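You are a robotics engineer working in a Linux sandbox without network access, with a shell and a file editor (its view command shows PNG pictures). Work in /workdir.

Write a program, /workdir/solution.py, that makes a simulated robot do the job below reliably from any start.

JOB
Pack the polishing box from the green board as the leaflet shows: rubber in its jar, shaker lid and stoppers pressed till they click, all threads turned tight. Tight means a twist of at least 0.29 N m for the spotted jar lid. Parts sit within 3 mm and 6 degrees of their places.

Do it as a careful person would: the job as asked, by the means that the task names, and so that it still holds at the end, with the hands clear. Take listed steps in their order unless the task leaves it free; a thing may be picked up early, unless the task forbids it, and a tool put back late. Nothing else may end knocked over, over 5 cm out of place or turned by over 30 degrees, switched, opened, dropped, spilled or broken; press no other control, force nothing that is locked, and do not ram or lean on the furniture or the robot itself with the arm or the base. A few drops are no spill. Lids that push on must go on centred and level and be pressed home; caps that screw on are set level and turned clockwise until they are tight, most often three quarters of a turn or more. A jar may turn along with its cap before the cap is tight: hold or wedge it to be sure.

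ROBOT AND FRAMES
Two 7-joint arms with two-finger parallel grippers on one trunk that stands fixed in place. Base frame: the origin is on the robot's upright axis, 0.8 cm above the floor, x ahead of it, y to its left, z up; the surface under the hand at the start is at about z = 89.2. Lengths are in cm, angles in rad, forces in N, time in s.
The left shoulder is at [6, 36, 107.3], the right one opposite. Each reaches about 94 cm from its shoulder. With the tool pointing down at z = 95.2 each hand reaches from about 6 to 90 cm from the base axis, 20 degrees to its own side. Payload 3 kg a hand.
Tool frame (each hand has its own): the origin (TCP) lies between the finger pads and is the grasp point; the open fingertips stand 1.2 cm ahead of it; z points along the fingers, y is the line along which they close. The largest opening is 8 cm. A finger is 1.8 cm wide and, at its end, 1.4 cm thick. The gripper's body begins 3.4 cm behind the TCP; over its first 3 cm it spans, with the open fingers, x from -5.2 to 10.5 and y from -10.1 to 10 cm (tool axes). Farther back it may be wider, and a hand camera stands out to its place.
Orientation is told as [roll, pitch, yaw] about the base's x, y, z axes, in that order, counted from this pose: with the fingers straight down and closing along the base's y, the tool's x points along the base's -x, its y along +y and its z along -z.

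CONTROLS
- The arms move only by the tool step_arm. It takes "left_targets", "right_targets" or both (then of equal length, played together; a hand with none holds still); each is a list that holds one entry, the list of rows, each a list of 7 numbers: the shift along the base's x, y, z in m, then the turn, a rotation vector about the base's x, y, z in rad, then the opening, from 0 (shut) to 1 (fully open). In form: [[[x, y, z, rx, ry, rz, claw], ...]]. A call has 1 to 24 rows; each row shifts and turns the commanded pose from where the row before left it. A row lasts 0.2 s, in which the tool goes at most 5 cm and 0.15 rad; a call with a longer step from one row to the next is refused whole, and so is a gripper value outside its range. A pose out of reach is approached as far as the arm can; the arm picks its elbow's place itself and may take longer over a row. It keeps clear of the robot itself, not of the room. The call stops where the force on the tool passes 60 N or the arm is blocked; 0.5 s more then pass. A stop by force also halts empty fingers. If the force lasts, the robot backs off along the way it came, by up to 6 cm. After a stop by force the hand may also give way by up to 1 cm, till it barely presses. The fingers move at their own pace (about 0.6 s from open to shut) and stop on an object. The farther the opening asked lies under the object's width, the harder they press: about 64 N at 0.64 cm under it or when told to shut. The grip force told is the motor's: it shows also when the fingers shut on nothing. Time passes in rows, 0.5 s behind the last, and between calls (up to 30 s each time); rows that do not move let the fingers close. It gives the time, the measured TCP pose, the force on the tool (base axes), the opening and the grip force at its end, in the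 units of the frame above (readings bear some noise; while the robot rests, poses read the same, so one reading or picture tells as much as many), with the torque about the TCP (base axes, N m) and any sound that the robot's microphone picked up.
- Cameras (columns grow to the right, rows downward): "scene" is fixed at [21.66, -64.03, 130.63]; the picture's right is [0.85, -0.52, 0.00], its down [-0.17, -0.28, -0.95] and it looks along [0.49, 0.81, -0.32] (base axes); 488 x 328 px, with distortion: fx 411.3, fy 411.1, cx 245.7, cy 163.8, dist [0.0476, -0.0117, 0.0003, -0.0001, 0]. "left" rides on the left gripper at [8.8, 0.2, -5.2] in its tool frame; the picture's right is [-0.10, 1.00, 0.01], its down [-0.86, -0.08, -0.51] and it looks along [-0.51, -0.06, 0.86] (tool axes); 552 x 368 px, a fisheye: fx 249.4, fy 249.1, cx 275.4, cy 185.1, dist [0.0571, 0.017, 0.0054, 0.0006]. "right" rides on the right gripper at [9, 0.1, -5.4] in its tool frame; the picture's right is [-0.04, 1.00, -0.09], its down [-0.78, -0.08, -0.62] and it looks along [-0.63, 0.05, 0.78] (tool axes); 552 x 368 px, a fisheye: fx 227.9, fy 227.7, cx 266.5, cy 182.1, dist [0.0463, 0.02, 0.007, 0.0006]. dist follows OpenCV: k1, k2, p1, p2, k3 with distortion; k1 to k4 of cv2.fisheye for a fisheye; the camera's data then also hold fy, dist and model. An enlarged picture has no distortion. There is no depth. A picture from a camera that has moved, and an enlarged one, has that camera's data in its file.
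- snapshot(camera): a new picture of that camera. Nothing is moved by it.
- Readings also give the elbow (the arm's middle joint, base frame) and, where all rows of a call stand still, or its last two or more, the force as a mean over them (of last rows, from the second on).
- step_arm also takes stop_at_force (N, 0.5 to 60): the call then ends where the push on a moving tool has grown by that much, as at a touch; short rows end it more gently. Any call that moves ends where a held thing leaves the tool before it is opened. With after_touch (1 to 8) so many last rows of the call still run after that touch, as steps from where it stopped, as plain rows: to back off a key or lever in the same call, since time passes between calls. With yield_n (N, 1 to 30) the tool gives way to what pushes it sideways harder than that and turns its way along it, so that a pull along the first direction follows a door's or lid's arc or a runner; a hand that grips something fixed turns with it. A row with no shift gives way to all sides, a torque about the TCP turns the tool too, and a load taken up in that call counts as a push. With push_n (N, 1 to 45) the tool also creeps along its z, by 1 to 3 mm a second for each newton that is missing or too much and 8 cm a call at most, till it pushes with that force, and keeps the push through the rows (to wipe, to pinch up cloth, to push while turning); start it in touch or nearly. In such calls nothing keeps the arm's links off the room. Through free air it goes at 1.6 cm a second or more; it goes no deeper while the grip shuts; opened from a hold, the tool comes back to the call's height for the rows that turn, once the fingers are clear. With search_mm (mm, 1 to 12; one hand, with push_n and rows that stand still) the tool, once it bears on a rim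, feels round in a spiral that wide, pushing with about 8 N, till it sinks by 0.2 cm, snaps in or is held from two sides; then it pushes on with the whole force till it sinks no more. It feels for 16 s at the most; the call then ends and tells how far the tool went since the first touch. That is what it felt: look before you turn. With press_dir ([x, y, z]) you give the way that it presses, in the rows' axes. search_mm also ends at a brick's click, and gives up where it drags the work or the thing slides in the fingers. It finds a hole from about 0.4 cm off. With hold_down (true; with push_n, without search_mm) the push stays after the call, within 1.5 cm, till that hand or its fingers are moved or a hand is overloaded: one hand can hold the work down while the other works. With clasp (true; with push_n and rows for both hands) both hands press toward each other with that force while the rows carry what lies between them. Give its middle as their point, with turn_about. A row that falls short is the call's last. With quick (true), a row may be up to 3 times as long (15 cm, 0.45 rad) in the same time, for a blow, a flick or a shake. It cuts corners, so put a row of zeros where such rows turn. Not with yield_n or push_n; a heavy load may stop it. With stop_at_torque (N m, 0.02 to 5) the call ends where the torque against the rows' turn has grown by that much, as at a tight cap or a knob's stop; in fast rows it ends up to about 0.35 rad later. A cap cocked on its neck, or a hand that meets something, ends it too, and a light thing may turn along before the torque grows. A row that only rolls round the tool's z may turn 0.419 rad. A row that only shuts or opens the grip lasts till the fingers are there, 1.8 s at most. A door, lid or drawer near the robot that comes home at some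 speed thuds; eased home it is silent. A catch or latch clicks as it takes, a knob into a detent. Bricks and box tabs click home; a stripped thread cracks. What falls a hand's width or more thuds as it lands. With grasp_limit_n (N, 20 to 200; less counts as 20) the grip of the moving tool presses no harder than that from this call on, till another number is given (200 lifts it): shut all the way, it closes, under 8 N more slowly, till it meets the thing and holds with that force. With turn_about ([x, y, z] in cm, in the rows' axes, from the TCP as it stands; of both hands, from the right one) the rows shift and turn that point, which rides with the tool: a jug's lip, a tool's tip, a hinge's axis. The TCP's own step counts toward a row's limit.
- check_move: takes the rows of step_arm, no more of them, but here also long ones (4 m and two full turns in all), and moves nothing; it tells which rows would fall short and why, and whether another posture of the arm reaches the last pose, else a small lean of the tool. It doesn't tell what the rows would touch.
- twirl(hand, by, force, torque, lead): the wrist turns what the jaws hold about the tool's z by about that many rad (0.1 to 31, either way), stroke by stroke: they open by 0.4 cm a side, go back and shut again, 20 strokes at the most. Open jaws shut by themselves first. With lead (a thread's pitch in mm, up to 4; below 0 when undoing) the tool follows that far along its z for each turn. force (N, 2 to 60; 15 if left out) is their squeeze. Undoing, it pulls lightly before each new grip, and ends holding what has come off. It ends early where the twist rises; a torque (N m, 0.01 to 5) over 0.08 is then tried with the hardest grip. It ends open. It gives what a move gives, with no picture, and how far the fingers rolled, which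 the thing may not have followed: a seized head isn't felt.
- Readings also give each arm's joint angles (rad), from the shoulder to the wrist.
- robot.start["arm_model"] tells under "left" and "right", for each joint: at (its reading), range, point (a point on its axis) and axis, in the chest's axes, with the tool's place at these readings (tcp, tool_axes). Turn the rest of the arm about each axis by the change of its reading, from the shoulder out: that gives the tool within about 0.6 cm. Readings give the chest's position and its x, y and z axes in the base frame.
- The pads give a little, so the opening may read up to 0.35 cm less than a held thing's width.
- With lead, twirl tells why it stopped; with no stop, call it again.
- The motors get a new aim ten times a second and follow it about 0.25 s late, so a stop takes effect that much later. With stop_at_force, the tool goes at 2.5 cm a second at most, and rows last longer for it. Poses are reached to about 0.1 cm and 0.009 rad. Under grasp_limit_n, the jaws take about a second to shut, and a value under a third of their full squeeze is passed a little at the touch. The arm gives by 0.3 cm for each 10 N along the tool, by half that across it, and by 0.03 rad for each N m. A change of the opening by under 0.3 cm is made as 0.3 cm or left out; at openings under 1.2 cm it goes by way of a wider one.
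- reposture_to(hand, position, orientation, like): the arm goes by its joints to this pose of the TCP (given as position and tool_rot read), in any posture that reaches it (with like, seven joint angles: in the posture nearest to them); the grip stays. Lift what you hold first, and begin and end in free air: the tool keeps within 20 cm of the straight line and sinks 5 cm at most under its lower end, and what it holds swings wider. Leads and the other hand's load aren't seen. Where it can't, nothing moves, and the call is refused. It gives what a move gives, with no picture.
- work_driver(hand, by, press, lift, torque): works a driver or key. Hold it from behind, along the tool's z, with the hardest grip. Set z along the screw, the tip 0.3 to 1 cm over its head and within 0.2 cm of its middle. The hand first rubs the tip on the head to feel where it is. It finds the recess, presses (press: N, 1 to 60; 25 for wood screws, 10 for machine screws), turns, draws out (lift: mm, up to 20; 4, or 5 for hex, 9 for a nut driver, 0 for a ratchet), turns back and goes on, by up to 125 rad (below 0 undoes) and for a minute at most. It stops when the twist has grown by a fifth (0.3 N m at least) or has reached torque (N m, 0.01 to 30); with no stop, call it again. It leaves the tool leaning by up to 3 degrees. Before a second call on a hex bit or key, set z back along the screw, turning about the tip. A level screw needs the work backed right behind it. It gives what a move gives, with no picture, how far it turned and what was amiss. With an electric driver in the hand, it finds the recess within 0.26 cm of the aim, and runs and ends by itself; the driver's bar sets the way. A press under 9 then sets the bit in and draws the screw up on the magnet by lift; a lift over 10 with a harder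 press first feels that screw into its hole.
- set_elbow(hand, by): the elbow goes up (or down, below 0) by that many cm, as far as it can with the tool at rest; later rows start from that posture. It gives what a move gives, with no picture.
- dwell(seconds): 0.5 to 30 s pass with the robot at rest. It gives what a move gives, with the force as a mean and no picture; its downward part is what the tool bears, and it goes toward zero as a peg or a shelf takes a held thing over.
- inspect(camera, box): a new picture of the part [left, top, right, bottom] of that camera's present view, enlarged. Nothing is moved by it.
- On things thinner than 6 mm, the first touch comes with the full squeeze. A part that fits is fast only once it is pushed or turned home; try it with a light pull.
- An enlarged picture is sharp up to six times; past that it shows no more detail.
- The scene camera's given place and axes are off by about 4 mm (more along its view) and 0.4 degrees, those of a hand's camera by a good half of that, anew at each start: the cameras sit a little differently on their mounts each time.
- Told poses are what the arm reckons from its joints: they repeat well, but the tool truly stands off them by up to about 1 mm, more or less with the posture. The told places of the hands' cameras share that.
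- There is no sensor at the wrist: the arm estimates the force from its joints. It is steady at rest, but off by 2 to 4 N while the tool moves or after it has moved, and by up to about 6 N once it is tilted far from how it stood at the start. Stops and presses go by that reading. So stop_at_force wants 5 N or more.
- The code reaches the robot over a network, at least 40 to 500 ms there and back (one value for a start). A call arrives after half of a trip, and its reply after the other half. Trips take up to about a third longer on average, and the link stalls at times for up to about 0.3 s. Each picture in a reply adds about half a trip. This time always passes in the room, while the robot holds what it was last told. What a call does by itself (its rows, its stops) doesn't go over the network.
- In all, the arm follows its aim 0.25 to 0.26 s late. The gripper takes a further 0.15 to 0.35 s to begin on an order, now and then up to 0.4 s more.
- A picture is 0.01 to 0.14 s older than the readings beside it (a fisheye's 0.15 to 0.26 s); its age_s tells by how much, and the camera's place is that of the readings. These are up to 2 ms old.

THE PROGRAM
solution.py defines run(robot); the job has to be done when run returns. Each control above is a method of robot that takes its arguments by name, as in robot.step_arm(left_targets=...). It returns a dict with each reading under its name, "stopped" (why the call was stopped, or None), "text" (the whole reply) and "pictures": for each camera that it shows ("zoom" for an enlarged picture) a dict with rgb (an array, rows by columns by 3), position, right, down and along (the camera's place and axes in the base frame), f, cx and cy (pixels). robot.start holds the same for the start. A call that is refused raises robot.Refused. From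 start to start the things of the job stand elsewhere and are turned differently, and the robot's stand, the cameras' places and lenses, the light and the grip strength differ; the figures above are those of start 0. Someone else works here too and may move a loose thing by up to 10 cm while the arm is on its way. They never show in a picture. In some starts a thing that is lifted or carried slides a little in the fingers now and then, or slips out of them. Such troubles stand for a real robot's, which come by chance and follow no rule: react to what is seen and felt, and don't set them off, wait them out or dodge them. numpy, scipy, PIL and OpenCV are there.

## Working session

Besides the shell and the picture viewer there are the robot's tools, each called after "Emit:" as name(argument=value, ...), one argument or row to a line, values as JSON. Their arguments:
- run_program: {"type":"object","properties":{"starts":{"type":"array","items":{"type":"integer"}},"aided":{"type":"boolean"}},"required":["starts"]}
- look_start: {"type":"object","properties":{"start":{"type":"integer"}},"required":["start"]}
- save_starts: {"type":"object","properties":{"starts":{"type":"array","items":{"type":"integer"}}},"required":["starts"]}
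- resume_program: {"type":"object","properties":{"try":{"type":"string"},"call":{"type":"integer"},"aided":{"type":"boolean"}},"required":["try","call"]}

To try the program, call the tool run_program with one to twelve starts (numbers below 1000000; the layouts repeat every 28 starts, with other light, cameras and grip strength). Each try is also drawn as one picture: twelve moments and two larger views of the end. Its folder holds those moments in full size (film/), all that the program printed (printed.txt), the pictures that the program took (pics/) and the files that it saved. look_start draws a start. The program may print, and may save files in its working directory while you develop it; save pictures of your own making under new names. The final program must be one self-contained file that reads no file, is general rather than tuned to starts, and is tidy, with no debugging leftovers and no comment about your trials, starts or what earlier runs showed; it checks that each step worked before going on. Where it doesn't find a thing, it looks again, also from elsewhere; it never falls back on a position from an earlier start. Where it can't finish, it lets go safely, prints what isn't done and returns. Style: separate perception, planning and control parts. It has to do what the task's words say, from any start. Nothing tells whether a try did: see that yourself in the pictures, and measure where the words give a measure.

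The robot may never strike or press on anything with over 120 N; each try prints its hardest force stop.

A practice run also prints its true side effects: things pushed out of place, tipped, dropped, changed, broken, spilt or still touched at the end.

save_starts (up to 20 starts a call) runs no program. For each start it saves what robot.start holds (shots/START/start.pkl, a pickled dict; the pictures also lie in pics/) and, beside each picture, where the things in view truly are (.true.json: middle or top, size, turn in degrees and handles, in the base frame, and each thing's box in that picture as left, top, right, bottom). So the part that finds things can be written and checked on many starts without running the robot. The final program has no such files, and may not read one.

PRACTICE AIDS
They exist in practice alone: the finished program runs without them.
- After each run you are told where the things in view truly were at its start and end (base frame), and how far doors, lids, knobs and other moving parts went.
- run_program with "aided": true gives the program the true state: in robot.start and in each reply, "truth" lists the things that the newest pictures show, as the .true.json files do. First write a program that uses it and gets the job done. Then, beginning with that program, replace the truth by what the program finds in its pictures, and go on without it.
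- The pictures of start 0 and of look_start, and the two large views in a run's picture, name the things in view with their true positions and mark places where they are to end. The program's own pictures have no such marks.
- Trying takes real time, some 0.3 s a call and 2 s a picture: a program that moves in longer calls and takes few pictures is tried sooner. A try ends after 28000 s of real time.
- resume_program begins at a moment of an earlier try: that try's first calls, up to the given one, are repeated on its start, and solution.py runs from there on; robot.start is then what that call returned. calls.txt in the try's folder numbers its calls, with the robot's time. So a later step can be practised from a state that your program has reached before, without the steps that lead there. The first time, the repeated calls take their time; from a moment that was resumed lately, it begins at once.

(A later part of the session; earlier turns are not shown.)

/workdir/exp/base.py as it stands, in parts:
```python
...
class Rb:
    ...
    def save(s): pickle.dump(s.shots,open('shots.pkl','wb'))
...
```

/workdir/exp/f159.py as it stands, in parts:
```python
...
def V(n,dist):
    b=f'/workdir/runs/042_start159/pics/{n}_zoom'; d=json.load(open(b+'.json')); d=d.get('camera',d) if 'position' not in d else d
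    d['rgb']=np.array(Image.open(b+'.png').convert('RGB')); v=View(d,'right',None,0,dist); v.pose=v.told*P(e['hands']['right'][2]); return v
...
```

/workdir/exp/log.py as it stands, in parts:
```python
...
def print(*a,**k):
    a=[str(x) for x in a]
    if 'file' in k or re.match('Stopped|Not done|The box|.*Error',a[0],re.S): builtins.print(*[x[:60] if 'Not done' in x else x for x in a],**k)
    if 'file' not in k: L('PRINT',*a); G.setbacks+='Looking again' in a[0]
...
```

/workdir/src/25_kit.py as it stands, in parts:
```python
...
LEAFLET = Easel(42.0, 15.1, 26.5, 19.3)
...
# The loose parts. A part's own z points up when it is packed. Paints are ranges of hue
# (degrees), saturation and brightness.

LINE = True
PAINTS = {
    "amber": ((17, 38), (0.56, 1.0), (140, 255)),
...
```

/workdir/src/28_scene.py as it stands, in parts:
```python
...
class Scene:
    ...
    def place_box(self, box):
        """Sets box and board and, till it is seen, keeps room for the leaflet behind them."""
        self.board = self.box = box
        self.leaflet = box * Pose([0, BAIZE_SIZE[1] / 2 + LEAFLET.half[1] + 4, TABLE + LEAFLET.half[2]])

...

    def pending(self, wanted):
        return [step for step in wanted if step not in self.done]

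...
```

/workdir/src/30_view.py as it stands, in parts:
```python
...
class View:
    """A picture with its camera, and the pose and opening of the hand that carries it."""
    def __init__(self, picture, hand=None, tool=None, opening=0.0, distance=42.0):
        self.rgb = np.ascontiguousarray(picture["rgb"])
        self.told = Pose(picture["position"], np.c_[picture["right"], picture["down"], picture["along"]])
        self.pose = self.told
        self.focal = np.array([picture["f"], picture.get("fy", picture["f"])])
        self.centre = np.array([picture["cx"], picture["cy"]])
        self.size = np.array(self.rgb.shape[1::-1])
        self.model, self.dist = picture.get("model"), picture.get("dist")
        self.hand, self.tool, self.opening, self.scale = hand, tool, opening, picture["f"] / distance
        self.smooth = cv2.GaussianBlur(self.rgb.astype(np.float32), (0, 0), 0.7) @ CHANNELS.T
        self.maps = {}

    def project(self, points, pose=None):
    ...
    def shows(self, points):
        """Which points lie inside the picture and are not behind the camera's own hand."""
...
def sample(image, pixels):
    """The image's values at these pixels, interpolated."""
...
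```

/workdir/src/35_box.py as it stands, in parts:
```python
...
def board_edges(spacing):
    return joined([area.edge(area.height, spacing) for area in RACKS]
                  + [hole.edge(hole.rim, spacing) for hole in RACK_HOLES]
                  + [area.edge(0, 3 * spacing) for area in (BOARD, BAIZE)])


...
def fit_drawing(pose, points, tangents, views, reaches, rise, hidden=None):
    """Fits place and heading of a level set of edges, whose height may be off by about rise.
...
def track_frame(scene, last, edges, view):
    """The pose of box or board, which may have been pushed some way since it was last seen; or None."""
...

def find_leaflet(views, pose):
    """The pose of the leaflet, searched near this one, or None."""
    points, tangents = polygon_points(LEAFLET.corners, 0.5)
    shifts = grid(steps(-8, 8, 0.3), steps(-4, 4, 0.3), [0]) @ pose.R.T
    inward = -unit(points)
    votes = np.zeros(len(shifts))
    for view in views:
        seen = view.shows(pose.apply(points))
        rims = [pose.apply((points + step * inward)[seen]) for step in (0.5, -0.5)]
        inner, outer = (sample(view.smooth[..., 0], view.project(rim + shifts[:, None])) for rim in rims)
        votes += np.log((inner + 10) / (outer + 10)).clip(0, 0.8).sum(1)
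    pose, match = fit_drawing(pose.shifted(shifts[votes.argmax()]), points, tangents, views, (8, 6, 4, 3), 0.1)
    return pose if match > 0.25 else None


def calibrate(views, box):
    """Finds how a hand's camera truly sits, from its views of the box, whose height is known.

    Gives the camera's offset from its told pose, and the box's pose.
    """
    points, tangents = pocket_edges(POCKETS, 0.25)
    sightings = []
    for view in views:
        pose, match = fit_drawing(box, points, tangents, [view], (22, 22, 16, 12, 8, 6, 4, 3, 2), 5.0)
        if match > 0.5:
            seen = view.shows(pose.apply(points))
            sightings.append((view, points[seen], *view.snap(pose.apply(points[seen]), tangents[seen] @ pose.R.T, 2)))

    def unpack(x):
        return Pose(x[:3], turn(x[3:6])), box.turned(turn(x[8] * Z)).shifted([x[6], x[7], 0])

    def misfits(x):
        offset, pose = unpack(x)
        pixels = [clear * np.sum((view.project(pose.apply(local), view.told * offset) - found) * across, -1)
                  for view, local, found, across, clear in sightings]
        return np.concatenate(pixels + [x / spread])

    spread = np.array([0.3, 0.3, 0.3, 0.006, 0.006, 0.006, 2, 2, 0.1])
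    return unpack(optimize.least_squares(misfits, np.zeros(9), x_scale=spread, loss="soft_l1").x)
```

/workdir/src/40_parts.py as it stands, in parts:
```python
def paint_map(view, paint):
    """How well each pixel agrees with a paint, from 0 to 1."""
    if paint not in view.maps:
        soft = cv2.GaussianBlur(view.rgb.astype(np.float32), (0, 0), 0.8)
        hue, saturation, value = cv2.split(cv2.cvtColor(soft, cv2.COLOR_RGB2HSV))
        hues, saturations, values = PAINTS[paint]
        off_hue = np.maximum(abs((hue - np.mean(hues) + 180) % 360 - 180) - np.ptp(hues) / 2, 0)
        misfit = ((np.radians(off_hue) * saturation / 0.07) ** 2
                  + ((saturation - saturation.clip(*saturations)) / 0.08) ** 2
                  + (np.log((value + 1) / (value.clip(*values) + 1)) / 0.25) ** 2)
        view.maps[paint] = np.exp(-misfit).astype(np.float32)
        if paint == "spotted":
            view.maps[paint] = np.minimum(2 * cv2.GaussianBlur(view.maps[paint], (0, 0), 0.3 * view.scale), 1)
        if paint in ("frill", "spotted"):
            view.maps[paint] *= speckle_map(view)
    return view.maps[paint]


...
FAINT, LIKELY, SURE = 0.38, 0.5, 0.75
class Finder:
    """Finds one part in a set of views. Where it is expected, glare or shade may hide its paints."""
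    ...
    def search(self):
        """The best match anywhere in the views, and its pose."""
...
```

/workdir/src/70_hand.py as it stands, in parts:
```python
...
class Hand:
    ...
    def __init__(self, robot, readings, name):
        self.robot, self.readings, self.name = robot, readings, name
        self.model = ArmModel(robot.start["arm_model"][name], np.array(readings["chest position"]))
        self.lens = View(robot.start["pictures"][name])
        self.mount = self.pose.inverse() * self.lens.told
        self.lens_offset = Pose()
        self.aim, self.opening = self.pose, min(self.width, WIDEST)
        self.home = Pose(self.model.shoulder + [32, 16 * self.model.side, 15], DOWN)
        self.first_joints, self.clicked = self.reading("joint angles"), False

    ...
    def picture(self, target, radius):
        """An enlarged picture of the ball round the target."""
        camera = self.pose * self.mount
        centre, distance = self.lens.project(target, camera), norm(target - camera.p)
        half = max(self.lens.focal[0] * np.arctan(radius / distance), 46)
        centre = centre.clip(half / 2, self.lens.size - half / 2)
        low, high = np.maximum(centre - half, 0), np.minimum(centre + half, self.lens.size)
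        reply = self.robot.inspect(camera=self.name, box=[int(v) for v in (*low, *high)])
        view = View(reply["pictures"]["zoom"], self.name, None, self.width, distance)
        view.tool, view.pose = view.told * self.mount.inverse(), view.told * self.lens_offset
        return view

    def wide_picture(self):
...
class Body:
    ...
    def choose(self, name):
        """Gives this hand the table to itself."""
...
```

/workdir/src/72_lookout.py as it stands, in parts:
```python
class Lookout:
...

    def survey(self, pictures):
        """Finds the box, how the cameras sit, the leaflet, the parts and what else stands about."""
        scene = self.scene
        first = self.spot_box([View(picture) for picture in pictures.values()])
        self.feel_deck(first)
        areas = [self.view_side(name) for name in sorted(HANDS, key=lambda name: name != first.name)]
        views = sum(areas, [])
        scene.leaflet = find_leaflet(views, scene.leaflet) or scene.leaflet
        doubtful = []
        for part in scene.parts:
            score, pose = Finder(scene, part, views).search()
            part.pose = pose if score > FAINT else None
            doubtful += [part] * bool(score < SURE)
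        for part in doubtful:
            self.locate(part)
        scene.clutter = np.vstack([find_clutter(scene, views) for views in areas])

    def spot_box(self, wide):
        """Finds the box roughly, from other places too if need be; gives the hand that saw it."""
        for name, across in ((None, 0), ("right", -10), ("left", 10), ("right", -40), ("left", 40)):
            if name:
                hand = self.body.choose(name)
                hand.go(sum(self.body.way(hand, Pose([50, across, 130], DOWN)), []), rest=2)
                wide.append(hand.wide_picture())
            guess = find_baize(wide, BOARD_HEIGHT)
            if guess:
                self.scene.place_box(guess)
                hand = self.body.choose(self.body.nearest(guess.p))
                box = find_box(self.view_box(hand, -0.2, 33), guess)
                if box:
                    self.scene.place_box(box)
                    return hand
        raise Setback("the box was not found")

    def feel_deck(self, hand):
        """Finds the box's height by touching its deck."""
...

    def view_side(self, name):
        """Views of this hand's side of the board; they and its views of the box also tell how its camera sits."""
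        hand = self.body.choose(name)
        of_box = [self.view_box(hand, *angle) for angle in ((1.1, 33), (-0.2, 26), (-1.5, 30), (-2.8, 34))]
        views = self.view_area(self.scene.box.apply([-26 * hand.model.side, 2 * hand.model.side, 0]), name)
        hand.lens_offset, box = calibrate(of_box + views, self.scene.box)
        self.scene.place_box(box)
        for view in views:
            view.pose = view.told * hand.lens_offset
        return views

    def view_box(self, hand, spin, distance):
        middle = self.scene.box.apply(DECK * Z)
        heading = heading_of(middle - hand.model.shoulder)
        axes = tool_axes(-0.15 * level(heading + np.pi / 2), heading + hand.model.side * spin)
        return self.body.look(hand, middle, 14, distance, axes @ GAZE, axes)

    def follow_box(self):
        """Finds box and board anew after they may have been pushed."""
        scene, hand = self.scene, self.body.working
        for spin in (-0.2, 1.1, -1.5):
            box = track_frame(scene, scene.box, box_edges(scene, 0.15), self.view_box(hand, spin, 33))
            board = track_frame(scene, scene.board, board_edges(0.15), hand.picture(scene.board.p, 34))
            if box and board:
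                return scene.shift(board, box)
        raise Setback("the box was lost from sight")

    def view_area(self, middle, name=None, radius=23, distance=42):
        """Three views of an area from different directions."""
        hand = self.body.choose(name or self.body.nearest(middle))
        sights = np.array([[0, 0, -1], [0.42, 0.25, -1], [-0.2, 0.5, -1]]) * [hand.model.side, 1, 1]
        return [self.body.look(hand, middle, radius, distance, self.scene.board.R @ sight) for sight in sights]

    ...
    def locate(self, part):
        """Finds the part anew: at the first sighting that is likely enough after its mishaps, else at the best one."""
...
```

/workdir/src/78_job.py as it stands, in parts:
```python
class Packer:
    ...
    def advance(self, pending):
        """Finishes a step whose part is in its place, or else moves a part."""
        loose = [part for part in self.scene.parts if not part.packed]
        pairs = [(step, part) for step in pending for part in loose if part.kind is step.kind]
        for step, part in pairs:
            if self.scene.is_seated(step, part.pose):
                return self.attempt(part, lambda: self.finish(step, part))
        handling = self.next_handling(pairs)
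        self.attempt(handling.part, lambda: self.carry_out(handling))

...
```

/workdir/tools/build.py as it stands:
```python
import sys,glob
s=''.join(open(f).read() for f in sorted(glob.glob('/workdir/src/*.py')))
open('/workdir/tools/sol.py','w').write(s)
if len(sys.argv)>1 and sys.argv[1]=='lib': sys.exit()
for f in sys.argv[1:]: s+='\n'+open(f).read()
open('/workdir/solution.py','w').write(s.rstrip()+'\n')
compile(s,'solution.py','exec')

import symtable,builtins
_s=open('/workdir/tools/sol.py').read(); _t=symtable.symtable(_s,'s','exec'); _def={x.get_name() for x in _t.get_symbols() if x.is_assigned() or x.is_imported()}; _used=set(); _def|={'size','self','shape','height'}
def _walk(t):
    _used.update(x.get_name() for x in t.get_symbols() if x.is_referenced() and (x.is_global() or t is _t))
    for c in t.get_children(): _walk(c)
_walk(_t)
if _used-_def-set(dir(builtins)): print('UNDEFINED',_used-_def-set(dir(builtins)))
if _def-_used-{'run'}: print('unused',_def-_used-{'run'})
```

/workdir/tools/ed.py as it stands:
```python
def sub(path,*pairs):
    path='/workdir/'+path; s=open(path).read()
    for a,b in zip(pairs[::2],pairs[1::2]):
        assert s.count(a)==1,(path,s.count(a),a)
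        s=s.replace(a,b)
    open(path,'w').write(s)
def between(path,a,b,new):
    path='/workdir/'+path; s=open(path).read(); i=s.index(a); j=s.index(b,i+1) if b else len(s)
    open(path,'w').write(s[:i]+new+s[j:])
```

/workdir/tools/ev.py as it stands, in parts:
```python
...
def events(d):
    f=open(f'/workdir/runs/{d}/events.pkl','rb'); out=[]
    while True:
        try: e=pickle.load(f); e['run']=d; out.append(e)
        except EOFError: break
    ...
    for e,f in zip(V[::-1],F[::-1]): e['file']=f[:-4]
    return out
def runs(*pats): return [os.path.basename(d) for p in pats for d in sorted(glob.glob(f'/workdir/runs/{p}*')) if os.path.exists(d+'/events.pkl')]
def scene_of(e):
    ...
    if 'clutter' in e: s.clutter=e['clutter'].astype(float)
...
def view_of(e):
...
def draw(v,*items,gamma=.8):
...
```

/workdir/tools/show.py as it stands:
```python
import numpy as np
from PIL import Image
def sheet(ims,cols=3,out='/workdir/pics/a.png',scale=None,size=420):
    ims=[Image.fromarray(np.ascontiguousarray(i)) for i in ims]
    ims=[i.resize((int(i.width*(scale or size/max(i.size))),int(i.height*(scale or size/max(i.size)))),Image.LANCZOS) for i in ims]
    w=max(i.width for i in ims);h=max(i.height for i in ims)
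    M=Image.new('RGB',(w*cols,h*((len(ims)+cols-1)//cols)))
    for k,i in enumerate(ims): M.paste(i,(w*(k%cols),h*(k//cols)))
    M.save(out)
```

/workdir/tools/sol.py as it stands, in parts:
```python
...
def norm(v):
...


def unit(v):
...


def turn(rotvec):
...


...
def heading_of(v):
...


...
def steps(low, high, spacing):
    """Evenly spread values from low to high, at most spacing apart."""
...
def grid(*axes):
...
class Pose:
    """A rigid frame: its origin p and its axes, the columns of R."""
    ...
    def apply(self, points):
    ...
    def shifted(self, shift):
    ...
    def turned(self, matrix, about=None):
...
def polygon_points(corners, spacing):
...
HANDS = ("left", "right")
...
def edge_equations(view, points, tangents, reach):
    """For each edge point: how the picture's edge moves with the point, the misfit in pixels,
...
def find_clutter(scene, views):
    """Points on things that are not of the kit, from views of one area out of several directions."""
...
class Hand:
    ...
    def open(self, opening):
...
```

```bash
cd /workdir && cat src/58_plan.py; cat tools/ed.py
```

```text
GAP, LEAST_ROOM = 0.3, 0.12
RESTING, MISHAP, CLEARING, AWKWARD, BLOCKED = 1.0, 1.5, 2.5, 3.5, 20.0


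@dataclass
class Seat:
    """Where a part is to be put down.

    It goes straight down by depth to get there, and may be let go as much as short above it.
    """
    pose: Pose
    depth: float = 0.0
    short: float = 0.0
    step: Step = None


@dataclass
class Reach:
    """A hand at a part: the tool's pose and opening, and whether loose parts are in its way."""
    hand: str
    tool: Pose
    opening: float
    hindered: bool


@dataclass
class Move:
    """One carry: a hand takes the part with this grasp and puts it in the seat; with no grasp, it drags it there.

    reaches holds its pick and its place, then those of the carry that is to follow, if any.
    """
    part: Part
    grasp: Grasp
    seat: Seat
    reaches: list
    cost: float

    def followed_by(self, second, detour):
        return replace(self, reaches=self.reaches + second.reaches, cost=self.cost + second.cost + detour)


@dataclass
class Options:
    """One hand's reaches for each grasp (rows) and each symmetric twin of a part's pose (columns)."""
    hand: str
    p: np.ndarray
    R: np.ndarray
    opening: np.ndarray
    cost: np.ndarray
    hindered: np.ndarray

    @property
    def usable(self):
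        return self.cost.min(1) < BLOCKED

    def best(self, row):
        at = row, self.cost[row].argmin()
        return Reach(self.hand, Pose(self.p[at], self.R[at]), self.opening[at], self.hindered[at])


def retreat_of(tool):
    """The way up, per cm of height, that keeps the same distance from both pads."""
    way = Z - tool.R[2, 1] * tool.R[:, 1]
    return way / way[2]


def fingertip(axes):
    """The point of the shut fingertips, in the tool's frame, that first touches level ground."""
    return np.clip(-20 * axes[2], -1, 1) * [0.75, 1.1, TIP]


def squared(shape, held, grasp):
    """A part's pose in the tool's frame once the closing jaws have centred and turned it."""
    planned = grasp.tool.inverse()
    axes = shape.aligned(held.R, planned.R)
    pivot = PAD_MIDDLE * Z + (held.p[1] - planned.p[1]) * Y
    held = Pose(held.p, axes).turned(shortest_turn(axes @ planned.R[1], Y), pivot)
    return held.shifted((planned.p[1] - held.p[1]) * Y)


def cheapest_first(moves):
    return sorted(moves, key=lambda move: move.cost)


class Planner:
    """Works out how to carry one part through the scene as it is now."""

    def __init__(self, scene, arms, part, grasps=None):
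        self.scene, self.arms, self.part, self.grasps = scene, arms, part, grasps or part.kind.grasps
        self.relief = Relief(scene, part)
        self.cleared = Relief(scene, part, *(other for other in scene.parts if not other.packed))

    def rate(self, arm, p, R, opening, lift=0.5, gap=1.0):
        """The cost of going down to each tool pose from lift above it, and whether loose parts have to go first.

        Past BLOCKED, the cost tells how far the pose is from being possible.
        """
        low, high = arm.postures(p, R), arm.postures(p + lift * Z, R)
        strain = np.maximum(low.cost, high.cost) + 0.8 * angle_between(R[:, :, 2], -Z) ** 2
        for mishap in self.part.mishaps:
            strain += MISHAP * (norm(p - mishap.p) < 2) * (np.sum(R * mishap.R, (1, 2)) > 2.8)
        costs, doubtful = [], np.isfinite(strain)
        for relief, extra in ((self.relief, 0), (self.cleared, CLEARING)):
            room = np.where(doubtful, gap, np.where(low.spare < 0.1, low.spare - 3, -np.inf))
            for batch in np.array_split(np.flatnonzero(doubtful), doubtful.sum() // 200 + 1):
                room[batch] = np.minimum(room[batch], relief.room(arm, p[batch], R[batch], opening[batch]))
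            cramp = 0.2 / room.clip(LEAST_ROOM) - 0.2
            costs.append(np.where(room > LEAST_ROOM, strain + extra + cramp, BLOCKED + 1 - room))
            doubtful &= room <= LEAST_ROOM
        return np.minimum(*costs), costs[1] < costs[0]

    def options(self, hand, seat, wanted=True):
        """The ways to hold the part in the seat with each of the wanted grasps."""
        twins = seat.pose.R @ self.part.kind.shape.symmetries
        offsets, axes = stack([grasp.tool for grasp in self.grasps])
        p, R = seat.pose.p + np.einsum("sij,gj->gsi", twins, offsets), twins @ axes[:, None]
        opening = np.outer([min(grasp.width + 2 * GAP, WIDEST) for grasp in self.grasps], np.ones(len(twins)))
        these = np.reshape(wanted, (-1, 1)) & (R[..., 2, 2] < -0.3) & (abs(R[..., 2, 1]) < 0.6)
        cost, hindered, rise = np.full(these.shape, np.inf), np.zeros_like(these), np.zeros(these.shape)
        if seat.short:
            sinkage = self.relief.finger_sinkage(p[these], R[these], opening[these], 0.25)[0]
            rise[these] = (sinkage + 0.17).clip(0, seat.short)
            p[..., 2] += rise
        lift = np.maximum(seat.depth - rise[these], 0)[:, None] + 0.5
        cost[these], hindered[these] = self.rate(self.arms[hand], p[these], R[these], opening[these], lift)
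        return Options(hand, p, R, opening, cost + rise, hindered)

    def nudge(self, picks):
        """Adjusts the best of the picks to a cramped place: the jaws may close a little askew and off centre."""
        rows, columns = np.unravel_index(picks.cost.argsort(None)[:120], picks.cost.shape)
        widths = np.array([self.grasps[row].width for row in rows])
        limits = np.array([(min(0.17, 0.4 / width), min(0.25, 0.7 / width), min(2, (WIDEST - width) / 2 - 0.15),
                            0.07, 0.2, GAP - LEAST_ROOM) for width in widths])
        standing = isinstance(self.part.kind.shape, Lathe) and abs(self.part.pose.axis[2]) > 0.9
        axes = picks.R[rows, columns]
        middles = picks.p[rows, columns] + PAD_MIDDLE * axes[:, :, 2]
        changes, random = np.zeros(limits.shape), np.random.default_rng(0)
        for count, spread in zip(np.geomspace(120, 8, 10).astype(int), np.geomspace(0.9, 0.1, 10)):
            k = np.resize(picks.cost[rows, columns].argsort()[:count], 480)
            jitter = spread * random.standard_normal((480, 6)) * (random.random((480, 6)) < 0.6)
            tried = (changes[k] + jitter).clip(-1, 1)
            roll, twist, aside, pitch, ahead, closer = (tried * limits[k]).T
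            R = (Rotation.from_rotvec(twist[:, None] * Z).as_matrix() @ axes[k]
                 @ Rotation.from_rotvec(np.c_[roll, pitch, 0 * roll]).as_matrix())
            jaws = R[:, :, 1]
            p = middles[k] - PAD_MIDDLE * R[:, :, 2] + aside[:, None] * jaws + ahead[:, None] * np.cross(jaws, Z)
            gap = GAP - abs(closer)
            opening = widths[k] + 2 * (gap + abs(aside)) + 0.6 * abs(roll) + (0 if standing else 1.5 * abs(twist))
            cost, hindered = self.rate(self.arms[picks.hand], p, R, opening, gap=gap)
            pinched = np.where(hindered, self.cleared.pinches(p, R, opening, widths[k]),
                               self.relief.pinches(p, R, opening, widths[k]))
            cost += np.where(cost < BLOCKED, 0.3, 0.01) * np.sum(tried[:, :5] ** 2, 1)
            cost += BLOCKED * ((opening > WIDEST) | (pinched & (cost < BLOCKED)))
            for i in cost.argsort():
                at = rows[k[i]], columns[k[i]]
                if cost[i] < picks.cost[at]:
                    picks.p[at], picks.R[at], picks.opening[at] = p[i], R[i], opening[i]
                    picks.cost[at], picks.hindered[at], changes[k[i]] = cost[i], hindered[i], tried[i]

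    @cached_property
    def picks(self):
        picks = [self.options(hand, self.seat_at(self.part.pose)) for hand in self.arms]
        if min(pick.cost.min() for pick in picks) > CLEARING:
            for pick in picks:
                if pick.cost.min() < BLOCKED + 6:
                    self.nudge(pick)
        return picks

    def seat_at(self, pose):
        """The seat of the part when it rests at this pose."""
        shape = self.part.kind.shape
        if isinstance(shape, Lathe) and abs(pose.axis[2]) < 0.999:
            across = unit(np.cross(Z, pose.axis))
            pose = Pose(pose.p, np.c_[np.cross(across, pose.axis), across, pose.axis])
        foot = pose.p[2] - shape.lift(pose.R) - self.scene.board.p[2]
        return Seat(pose, max([0] + [hole.rim - foot for hole in HOLES if self.scene.covers(hole, pose.p)]))

    def carries(self, picks, seat, places=None):
        """The cheapest moves from the picks to the seat, for several grasps of each hand."""
        moves = []
        for pick in picks:
            if pick.usable.any():
                place = places[pick.hand] if places else self.options(pick.hand, seat, pick.usable)
                costs = pick.cost.min(1) + place.cost.min(1) + [grasp.cost for grasp in self.grasps]
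                moves += [Move(self.part, self.grasps[row], seat, [pick.best(row), place.best(row)], costs[row])
                          for row in costs.argsort()[:12] if costs[row] < BLOCKED]
        return cheapest_first(moves)

    def free_spots(self):
        """Points on the board and next to it, and how far each lies from the nearest thing."""
        spots, rooms = [], []
        for height, xs, ys in ((0, (-25, 25), (-9, 9)), (TABLE, (-24, 35), (-19, 6))):
            places = grid(steps(*xs, 1), steps(*ys, 1))
            bare = (self.relief.heights <= max(height, -0.1)).astype(np.uint8)
            distances = cv2.distanceTransform(bare, cv2.DIST_L2, 5).reshape(-1)
            rooms.append(distances[self.relief.cells(*places.T)] * Relief.CELL)
            spots.append(self.scene.board.apply(np.c_[places, np.full(len(places), height)]))
        return np.vstack(spots), np.concatenate(rooms)

    def resting_poses(self, reserved=np.zeros((0, 3))):
        """Poses in which the part can rest on roomy spots of the board or next to it, clear of the reserved points."""
        shape, (spots, rooms) = self.part.kind.shape, self.free_spots()
        stretch = np.min([norm(spots - arm.shoulder) for arm in self.arms.values()], 0)
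        remote = 0.5 * (stretch - 76).clip(0) + 0.04 * norm(spots - self.part.pose.p)
        for rest in self.part.kind.safe_rests:
            low = reserved[reserved[:, 2] < self.scene.board.p[2] + 2 * shape.lift(rest) + 2]
            room = np.minimum(rooms, KDTree(low[:, :2]).query(spots[:, :2])[0] - 3)
            appeal = np.where(room > 2, room.clip(0, 7) - remote, -np.inf)
            upright = isinstance(shape, Lathe) and abs(rest[2, 2]) > 0.99
            for _ in range(5):
                spot = spots[appeal.argmax()]
                for heading in [0] if upright else np.arange(12 if isinstance(shape, Lathe) else 6) * np.pi / 6:
                    pose = Pose(spot + shape.lift(rest) * Z, turn(heading * Z) @ rest)
                    skin = pose.apply(shape.skin[::7])
                    free = self.relief.depth(skin, 1.0).max() < 0.05
                    if appeal.max() > -5 and free and np.ptp(self.scene.ground(skin)) < 0.05:
                        yield pose
                appeal[norm(spots - spot) < 11] = -np.inf

    def tipped(self, pose):
        """The seat from which a stopper, let go with its cork still raised, falls into this lying pose."""
        axes = turn(0.39 * np.cross(Z, pose.axis)) @ pose.R
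        shape = self.part.kind.shape
        return self.seat_at(Pose(pose.p + (shape.lift(axes) - shape.lift(pose.R)) * Z, axes))

    def moves(self, seat):
        """Moves to the seat or, where that is awkward, to a resting place on the way; best first."""
        places = {hand: self.options(hand, seat) for hand in self.arms}
        moves = self.carries(self.picks, seat, places)
        if moves and moves[0].cost < AWKWARD + seat.short:
            return moves
        detour = RESTING * (1 + 1.5 * self.part.carries)
        for pose in self.resting_poses():
            stop = self.seat_at(pose)
            upturned = self.part.kind is STOPPER and self.part.pose.axis[2] < -0.5 and abs(pose.axis[2]) < 0.1
            firsts = self.carries(self.picks, self.tipped(pose) if upturned else stop)[:3]
            if firsts and firsts[0].cost < min([move.cost for move in moves], default=np.inf):
                picks = [self.options(hand, stop, places[hand].usable) for hand in self.arms]
                for second in self.carries(picks, seat, places)[:1]:
                    moves += [first.followed_by(second, detour) for first in firsts]
        return cheapest_first(moves)

    def drags(self, inset):
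        """Moves that slide the part under the shut fingertips to where it is easier to take, best first."""
        hand = min(self.arms, key=lambda name: norm(self.part.pose.p - self.arms[name].shoulder))
        starts, moves = self.touches(hand, self.part.pose, inset)[:8], []
        for pick, seat in self.slides[:6] if starts else []:
            ends = self.touches(hand, seat.pose, inset)
            for start in starts:
                for end in sorted(ends, key=lambda end: -np.sum(end.R * start.R))[:4]:
                    p, R = stack([start.toward(end, share) for share in steps(0, 1, 0.1)])
                    costs, hindered = self.rate(self.arms[hand], p, R, np.zeros(len(R)))
                    if start.is_near(end, np.inf, 0.5):
                        reaches = [Reach(hand, tool, 0.0, hindered.any()) for tool in (start, end)]
                        moves.append(Move(self.part, None, seat, reaches, costs.max() + pick))
        return cheapest_first(move for move in moves if move.cost < BLOCKED)

    @cached_property
    def slides(self):
        """The seats that the part can slide to and where it is easier to take, each after its cost; best first."""
        pose, present, slides = self.part.pose, min(BLOCKED, *(pick.cost.min() for pick in self.picks)), []
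        skin = pose.apply(self.part.kind.shape.skin[::7])
        outward = unit((skin - pose.p) * [1, 1, 0])
        for heading, length in grid(np.arange(36) * np.pi / 18, (2, 3.5, 6)):
            way = steps(0, length, 0.5)[1:, None] * level(heading)
            seat = self.seat_at(pose.shifted(way[-1]))
            grazes = [self.relief.depth(swept, 0).max() > 0.2 or np.ptp(self.scene.ground(swept)) > 0.05
                      for swept in (skin + margin * outward + way[:, None] for margin in (-0.3, 0, 0.3))]
            if not grazes[0]:
                pick = min(self.options(hand, seat).cost.min() for hand in self.arms)
                slides += [(pick + 0.1 * length + 1.5 * sum(grazes), seat)] * bool(pick < present - 0.5)
        return sorted(slides, key=lambda slide: slide[0])

    def touches(self, hand, pose, inset):
        """Tool poses for bearing on the top of the part at this pose, best first.

        A wide top is touched on the near side, but inset by so many times its height lest it tips.
        """
        arm, shape = self.arms[hand], self.part.kind.shape
        outward = heading_of(pose.p - arm.shoulder)
        top = np.r_[pose.p[:2], pose.apply(shape.skin)[:, 2].max()]
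        if isinstance(shape, Lathe) and pose.axis[2] > 0.9:
            top -= max(shape.radius - inset * shape.height, 0) * level(outward)
        R = np.array([tool_axes(lean * level(outward - np.pi / 2 + aside), spin) for lean, aside, spin in
                      grid(steps(0, 0.9, 0.05), steps(-0.9, 0.9, 0.1), np.arange(60) * np.pi / 30)])
        p = top - [axes @ fingertip(axes) for axes in R]
        costs = self.rate(arm, p, R, np.zeros(len(R)))[0]
        return [Pose(p[i], R[i]) for i in costs.argsort() if costs[i] < BLOCKED]

    def removals(self, reserved):
        """Moves that set the part down clear of the reserved points, best first."""
        seats = map(self.seat_at, self.resting_poses(reserved))
        moves = (move for seat in seats for move in self.carries(self.picks, seat)[:4])
        return cheapest_first(move for move in moves if not any(reach.hindered for reach in move.reaches))

    def unloading(self, hand):
        """The best seat, and the tool's pose there, to put the part down with the only grasp; or None."""
        places = [(self.options(hand, self.seat_at(pose)), self.seat_at(pose)) for pose in self.resting_poses()]
        for place, seat in sorted(places, key=lambda pair: pair[0].cost.min()):
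            if place.usable[0] and not place.best(0).hindered:
                return seat, place.best(0).tool
        return None

    def space(self, reaches):
        """Points of hand and arm at these reaches."""
        return np.vstack([np.vstack([reach.tool.apply(cloud_of(HAND_BOXES + finger_boxes(reach.opening), 0.8)),
                                     self.arms[reach.hand].cloud(*stack([reach.tool]))[0]]) for reach in reaches])

    def blockers(self, reaches):
        """The loose parts that come near the hand or arm at these reaches, the worst first."""
        space, overlaps = self.space(reaches), {}
        for other in self.scene.others(self.part):
            skin = other.pose.apply(other.kind.shape.skin[::10])
            gaps = KDTree(space[space[:, 2] < skin[:, 2].max() + 0.4, :2]).query(skin[:, :2])[0]
            if not other.packed and gaps.min() < 1.4:
                overlaps[other] = np.exp(-2 * gaps).mean()
        return sorted(overlaps, key=overlaps.get, reverse=True)

    def plan(self, seat):
        """Moves that bring the part nearer to its seat, best first: carries, then drags."""
        yield from itertools.islice(self.unhindered(self.moves(seat)), 30)
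        for inset in (1.4, 1.0, 0.7):
            yield from itertools.islice(self.unhindered(self.drags(inset)), 12)

    def unhindered(self, moves):
        """The moves or, where loose parts hinder one, moves that take those away."""
        tried = []
        for move in moves:
            hindered = [reach for reach in move.reaches if reach.hindered]
            if not hindered:
                yield move
            elif len(tried) < 6:
                for blocker in self.blockers(hindered):
                    tried.append(blocker)
                    yield from Planner(self.scene, self.arms, blocker).removals(self.space(move.reaches))[:8]
def sub(path,*pairs):
    path='/workdir/'+path; s=open(path).read()
    for a,b in zip(pairs[::2],pairs[1::2]):
        assert s.count(a)==1,(path,s.count(a),a)
        s=s.replace(a,b)
    open(path,'w').write(s)
def between(path,a,b,new):
    path='/workdir/'+path; s=open(path).read(); i=s.index(a); j=s.index(b,i+1) if b else len(s)
    open(path,'w').write(s[:i]+new+s[j:])
```

```bash
cd /workdir && cat > /tmp/e1.py <<'E'
from ed import *
between('src/35_box.py','def find_leaflet','def calibrate','''def find_leaflet(views, guess):
    """The pose of the leaflet, searched near the guess, or None."""
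    points, tangents = polygon_points(LEAFLET.corners, 0.5)
    shifts = grid(steps(-8, 8, 0.4), steps(-4, 4, 0.4), [0]) @ guess.R.T
    poses = [guess.turned(turn(yaw * Z)) for yaw in np.radians(np.arange(-10, 11, 2))]
    votes = np.zeros((len(poses), len(shifts)))
    for (k, pose), view in itertools.product(enumerate(poses), views):
        rim = points[view.shows(pose.apply(points))][::3]
        sides = (pose.apply(rim + step * unit(rim)) + shifts[:, None] for step in (-0.5, 0.5))
        inner, outer = (sample(view.smooth[..., 0], view.project(side)) for side in sides)
        votes[k] += np.log((inner + 10) / (outer + 10)).clip(0, 0.8).sum(1)
    which, shift = np.unravel_index(votes.argmax(), votes.shape)
    pose, match = fit_drawing(poses[which].shifted(shifts[shift]), points, tangents, views, (6, 4, 3, 3), 0.1)
    return pose if match > 0.25 else None


def white_balance(views, leaflet):
    """The gains for a camera's colours that give the leaflet's paper the tint at which the paints are told."""
    sheet = leaflet.apply(grid(steps(-1, 1, 0.02), steps(-1, 1, 0.03))[:, [0, 1, 1]] * LEAFLET.half)
    colours = np.vstack([sample(view.rgb, view.project(sheet[view.shows(sheet)])) for view in views])
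    if len(colours) < 200:
        return np.ones(3)
    paper = np.median(colours[colours.min(1) >= np.percentile(colours.min(1), 60)], 0) + 1
    return (PAPER * paper.mean() / paper).clip(0.8, 1.25)


''')
sub('src/25_kit.py','''# (degrees), saturation and brightness.

LINE = True
''','''# (degrees), saturation and brightness, in a light that gives paper the tint PAPER.

LINE = True
PAPER = np.array([1.03, 0.99, 0.98])
''')
sub('src/30_view.py','self.pose = self.told\n','self.pose, self.gains = self.told, np.ones(3)\n')
sub('src/40_parts.py','cv2.GaussianBlur(view.rgb.astype(np.float32), (0, 0), 0.8)','cv2.GaussianBlur((view.rgb * view.gains).astype(np.float32), (0, 0), 0.8)')
sub('src/70_hand.py','self.lens_offset = Pose()','self.lens_offset, self.gains = Pose(), np.ones(3)',
'''view.told * self.lens_offset
''','''view.told * self.lens_offset
        view.gains = self.gains
''')
between('src/72_lookout.py','    def survey','    def spot_box','''    def survey(self, pictures):
        """Finds the box, how the cameras sit and what lies about."""
        first = self.spot_box([View(picture) for picture in pictures.values()])
        self.feel_deck(first)
        self.take_stock([self.adjust_camera(name) for name in sorted(HANDS, key=lambda name: name != first.name)])

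    def survey_again(self):
        self.follow_box()
        self.take_stock([self.view_side(name) for name in HANDS])

    def take_stock(self, areas):
        """Finds the leaflet, the loose parts and all other things afresh, from views of these areas."""
        scene, views, doubtful = self.scene, sum(areas, []), []
        scene.leaflet = find_leaflet(views, scene.leaflet) or scene.leaflet
        for part in scene.loose:
            part.pose = None
        for part in scene.loose:
            score, pose = Finder(scene, part, views).search()
            part.pose = pose if score > FAINT else None
            doubtful += [part] * bool(score < SURE)
        for part in doubtful:
            self.locate(part)
        scene.clutter = np.vstack([find_clutter(scene, views) for views in areas])

''')
between('src/72_lookout.py','    def view_side','    def view_box','''    def adjust_camera(self, name):
        """Finds how this hand's camera sits and how it tints things; gives its views of its side of the board."""
        hand = self.body.choose(name)
        of_box = [self.view_box(hand, *angle) for angle in ((1.1, 33), (-0.2, 26), (-1.5, 30), (-2.8, 34))]
        views = self.view_side(name)
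        hand.lens_offset, box = calibrate(of_box + views, self.scene.box)
        self.scene.place_box(box)
        hand.gains = white_balance(of_box + views, self.scene.leaflet)
        for view in views:
            view.pose, view.gains = view.told * hand.lens_offset, hand.gains
        return views

    def view_side(self, name):
        side = self.body.arms[name].side
        return self.view_area(self.scene.board.apply([-26 * side, 2 * side, 0]), name)

''')
sub('src/72_lookout.py','"""Finds box and board anew after','"""Finds box, board and leaflet anew after',
'''            board = track_frame(scene, scene.board, board_edges(0.15), hand.picture(scene.board.p, 34))
            if box and board:
''','''            wide = hand.picture(scene.board.p, 34)
            board = track_frame(scene, scene.board, board_edges(0.15), wide)
            if box and board:
                scene.leaflet = find_leaflet([wide], scene.leaflet) or scene.leaflet
''')
sub('src/28_scene.py','''    def pending(''','''    @property
    def loose(self):
        return [part for part in self.parts if not part.packed]

    def pending(''')
sub('src/58_plan.py','*(other for other in scene.parts if not other.packed))','*scene.loose)')
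sub('src/78_job.py','''        loose = [part for part in self.scene.parts if not part.packed]
''','','for part in loose if','for part in self.scene.loose if')
E
./py /tmp/e1.py && ./py tools/build.py lib && cat > exp/leaf3.py <<'E'
from ev import *
from multiprocessing import Pool
import time
def one(d):
    E=events(d); out=[]; rng=np.random.default_rng(1)
    for e in E:
        if e['kind']=='view' and 'follow_box' in e['stack']:
            v=view_of(e)
            if v.focal[0]>420: continue
            s=scene_of(e); r=[]
            for g in (s.leaflet,s.leaflet.shifted(rng.uniform(-2.5,2.5,3)*[1,1,0]).turned(turn(rng.uniform(-.12,.12)*Z))):
                t=time.process_time(); p=find_leaflet([v],g); t=time.process_time()-t
                r.append(np.nan if p is None else norm(p.apply(LEAFLET.corners)-s.leaflet.apply(LEAFLET.corners)).max())
            out.append((d,e['n'],*r,t))
    return out
if __name__=='__main__':
    with Pool(2) as p: R=sum(p.map(one,runs('037','038','04')),[])
    a=np.array([r[2:] for r in R]); print(len(a),np.isnan(a).sum(0),np.nanpercentile(a,[50,90,99,100],axis=0))
    print([r for r in R if not max(r[2:4])<.7][:20])
E
./py exp/leaf3.py
```

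```text
141 [0 0 0] [[0.29 0.28 0.06]
 [0.45 0.44 0.07]
 [1.09 1.1  0.07]
 [3.32 3.32 0.08]]
[('037_start111', 523, np.float64(0.8464421103509929), np.float64(0.846341114700585), 0.06992660400000039), ('037_start113', 644, np.float64(3.3166211666507914), np.float64(3.3171116234036955), 0.05586828300000013), ('040_start129', 296, np.float64(0.8874870217023145), np.float64(0.8890032803385404), 0.054939912000000035), ('040_start129', 365, np.float64(0.9372678556304849), np.float64(0.9351349860876205), 0.05678812399999966), ('040_start129', 402, np.float64(0.9058003390107876), np.float64(0.9091508363303816), 0.058910135999999724), ('040_start129', 446, np.float64(0.9043597208527859), np.float64(0.9047890415469241), 0.05606739399999938), ('040_start129', 539, np.float64(1.1938482477167327), np.float64(1.2019238417582334), 0.05583342300000016)]
```

```bash
cd /workdir && cat > exp/leaf4.py <<'E'
from ev import *
ims=[]
for d,n in (('037_start113',644),('040_start129',539),('037_start111',523)):
    E=events(d); e=[x for x in E if x['kind']=='view' and x['n']==n][0]; v=view_of(e); s=scene_of(e); p=find_leaflet([v],s.leaflet)
    print([(t['centre'],t['yaw']) for x in (E[20],e) for k,t in x['truth'].items() if 'leaf' in k],[ (q.apply(2*Y),np.degrees(heading_of(q.R[:,0]))) for q in (s.leaflet,p)])
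    o=polygon_points(LEAFLET.corners,.8)[0]; ims.append(cv2.resize(draw(v,(s.leaflet.apply(o),(0,0,255)),(p.apply(o),(255,0,0))),(450,400)))
exec(open('/workdir/exp/f159.py').read().split('vs=[')[0])
v=V(375,36); p=find_leaflet([v],s.leaflet); ims.append(cv2.resize(draw(v,(s.leaflet.apply(o),(0,0,255)),(p.apply(o),(255,0,0))),(450,400)))
s.leaflet=p; sc,q=Finder(s,part,[V(n,30) for n in (533,536,539)]).search(); print(sc,q and q.p)
sc,q=Finder(s,part,[V(n,42) for n in (542,545,548)]).search(); print(sc,q and q.p)
Image.fromarray(np.hstack(ims)).save('pics/a.png')
E
./py exp/leaf4.py; grep -n "leaflet@" runs/037_start113/log.txt | cut -c1-250
```

```text
[([87.0, -11.1, 102.3], -114.0)] [(array([ 87.04, -11.2 , 102.55]), np.float64(-113.47639507136431)), (array([ 88.64, -12.22, 102.55]), np.float64(-109.89814417527224))]
[([84.9, -14.8, 102.7], -108.0)] [(array([ 84.25, -15.02, 102.79]), np.float64(-108.82511626191197)), (array([ 85.02, -14.95, 102.82]), np.float64(-107.72187210050578))]
[([96.5, 10.1, 103.1], -101.0)] [(array([ 96.4 ,   9.77, 103.23]), np.float64(-100.87441750193284)), (array([ 96.1 ,   9.39, 103.24]), np.float64(-102.02339177376737))]
polish bottle leaflet [-0.   23.74 12.35] [([90.4, -6.9, 104.0], -109.0)] [ 88.48  -6.35 104.28]
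1.1216808305985437 [ 74.02 -24.92  93.01]
1.0775462543767613 [ 74.01 -24.91  93.02]
```

View /workdir/pics/a.png

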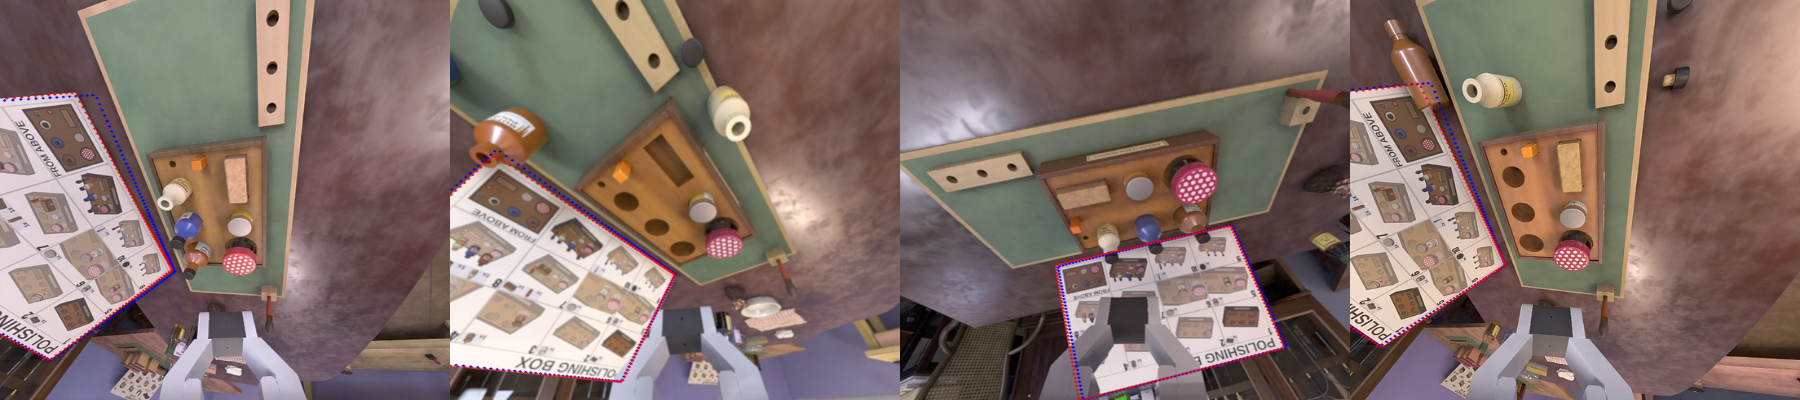

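```bash
cd /workdir && cat > exp/leaf5.py <<'E'
from ev import *
E=events('037_start113'); pts,tg=polygon_points(LEAFLET.corners,.5)
e=[x for x in E if x['kind']=='view' and x['n']==644][0]; s=scene_of(e); new=find_leaflet([view_of(e)],s.leaflet)
for e in E:
    if e['kind']=='view' and e['n']>60:
        v=view_of(e); seen=v.shows(s.leaflet.apply(pts))
        if seen.sum()>25: print(e['n'],[round(float(edge_equations(v,q.apply(pts[seen]),tg[seen]@q.R.T,1+.4*v.scale)[2].mean()),1) for q in (s.leaflet,new)],end=' ')
E
./py exp/leaf5.py; echo; ./py tools/sm.py 037_start113; grep -n "leant" runs/037_start113/log.txt | cut -c1-300
```

```text
63 [0.7, 0.6] 67 [0.5, 0.7] 83 [0.6, 0.5] 86 [0.6, 0.6] 94 [0.9, 0.5] 111 [0.5, 0.4] 227 [0.6, 0.4] 228 [0.7, 0.3] 231 [0.9, 0.2] 240 [0.6, 0.5] 242 [0.5, 0.6] 250 [0.7, 0.6] 274 [0.6, 0.4] 275 [0.7, 0.2] 289 [0.6, 0.4] 319 [0.9, 0.3] 401 [0.8, 0.3] 402 [0.8, 0.3] 408 [0.4, 0.4] 410 [0.3, 0.2] 469 [0.9, 0.2] 472 [0.9, 0.2] 477 [1.0, 0.2] 482 [0.9, 0.3] 484 [0.8, 0.3] 490 [0.9, 0.2] 495 [0.9, 0.3] 510 [1.0, 0.3] 512 [1.0, 0.3] 518 [1.0, 0.2] 532 [0.8, 0.5] 535 [0.7, 0.5] 542 [0.8, 0.5] 579 [0.7, 0.3] 582 [0.8, 0.1] 643 [0.0, 0.5] 644 [0.2, 0.8] 645 [0.1, 0.6] 670 [0.3, 0.8] 673 [0.1, 0.7] 676 [0.1, 0.9] 681 [0.2, 0.7] 689 [0.1, 0.9] 691 [0.1, 0.9] 696 [0.1, 0.9] 723 [0.1, 0.6] 726 [0.1, 0.6] 729 [0.1, 0.8] 734 [0.1, 0.7] 737 [0.1, 0.7] 740 [0.2, 0.5] 
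== 037_start113
. | . | 91 lid l[6,23] g30 0.1 0.71 | . | 247 lid l[-15,-15]s | 284 polish r[7,8] rest | 315 oil r[0,0] rest | 344 stick l[1,0,45,-45] rest | 374 stick r[45,-45]s | 403 block l[-22,68,0,0] rest | . | . | . | . | . | 547 stopper r[45,-23,30,-60] rest | 582 stopper r[30,-60]s F0.81s F0.80 LEANTs F0.83 LEANT | 650 stopper r[45,-23,-23,68] rest | . | 701 brush l[8,8]? !The box is packed. | END 742 1602.2 cpu 145.9932057
816:  616 1327s r3 [68.5, -3.41, 104.36] [0.0, -1.23, 2.19] F [-1.0, -1.0, 2.0] Mz -0.31 w 1.93  the right wrist leant on something, up to 6 N stopper1@[67.9, -2.6, 103.2] y-146.0 t1
850:   637 1373s r4 [68.38, -3.37, 102.46] [-0.04, -1.25, 2.24] F [-2.0, 1.0, 4.0] Mz -0.26 w 1.89 {'push_n': 12, 'search_mm': 3} the right tool went since the first touch: [-0.04, 0.02, -0.97]|the right wrist leant on something, up to 4 N|heard: snap|stopped in row 4 (right hand): it sank and bears
```

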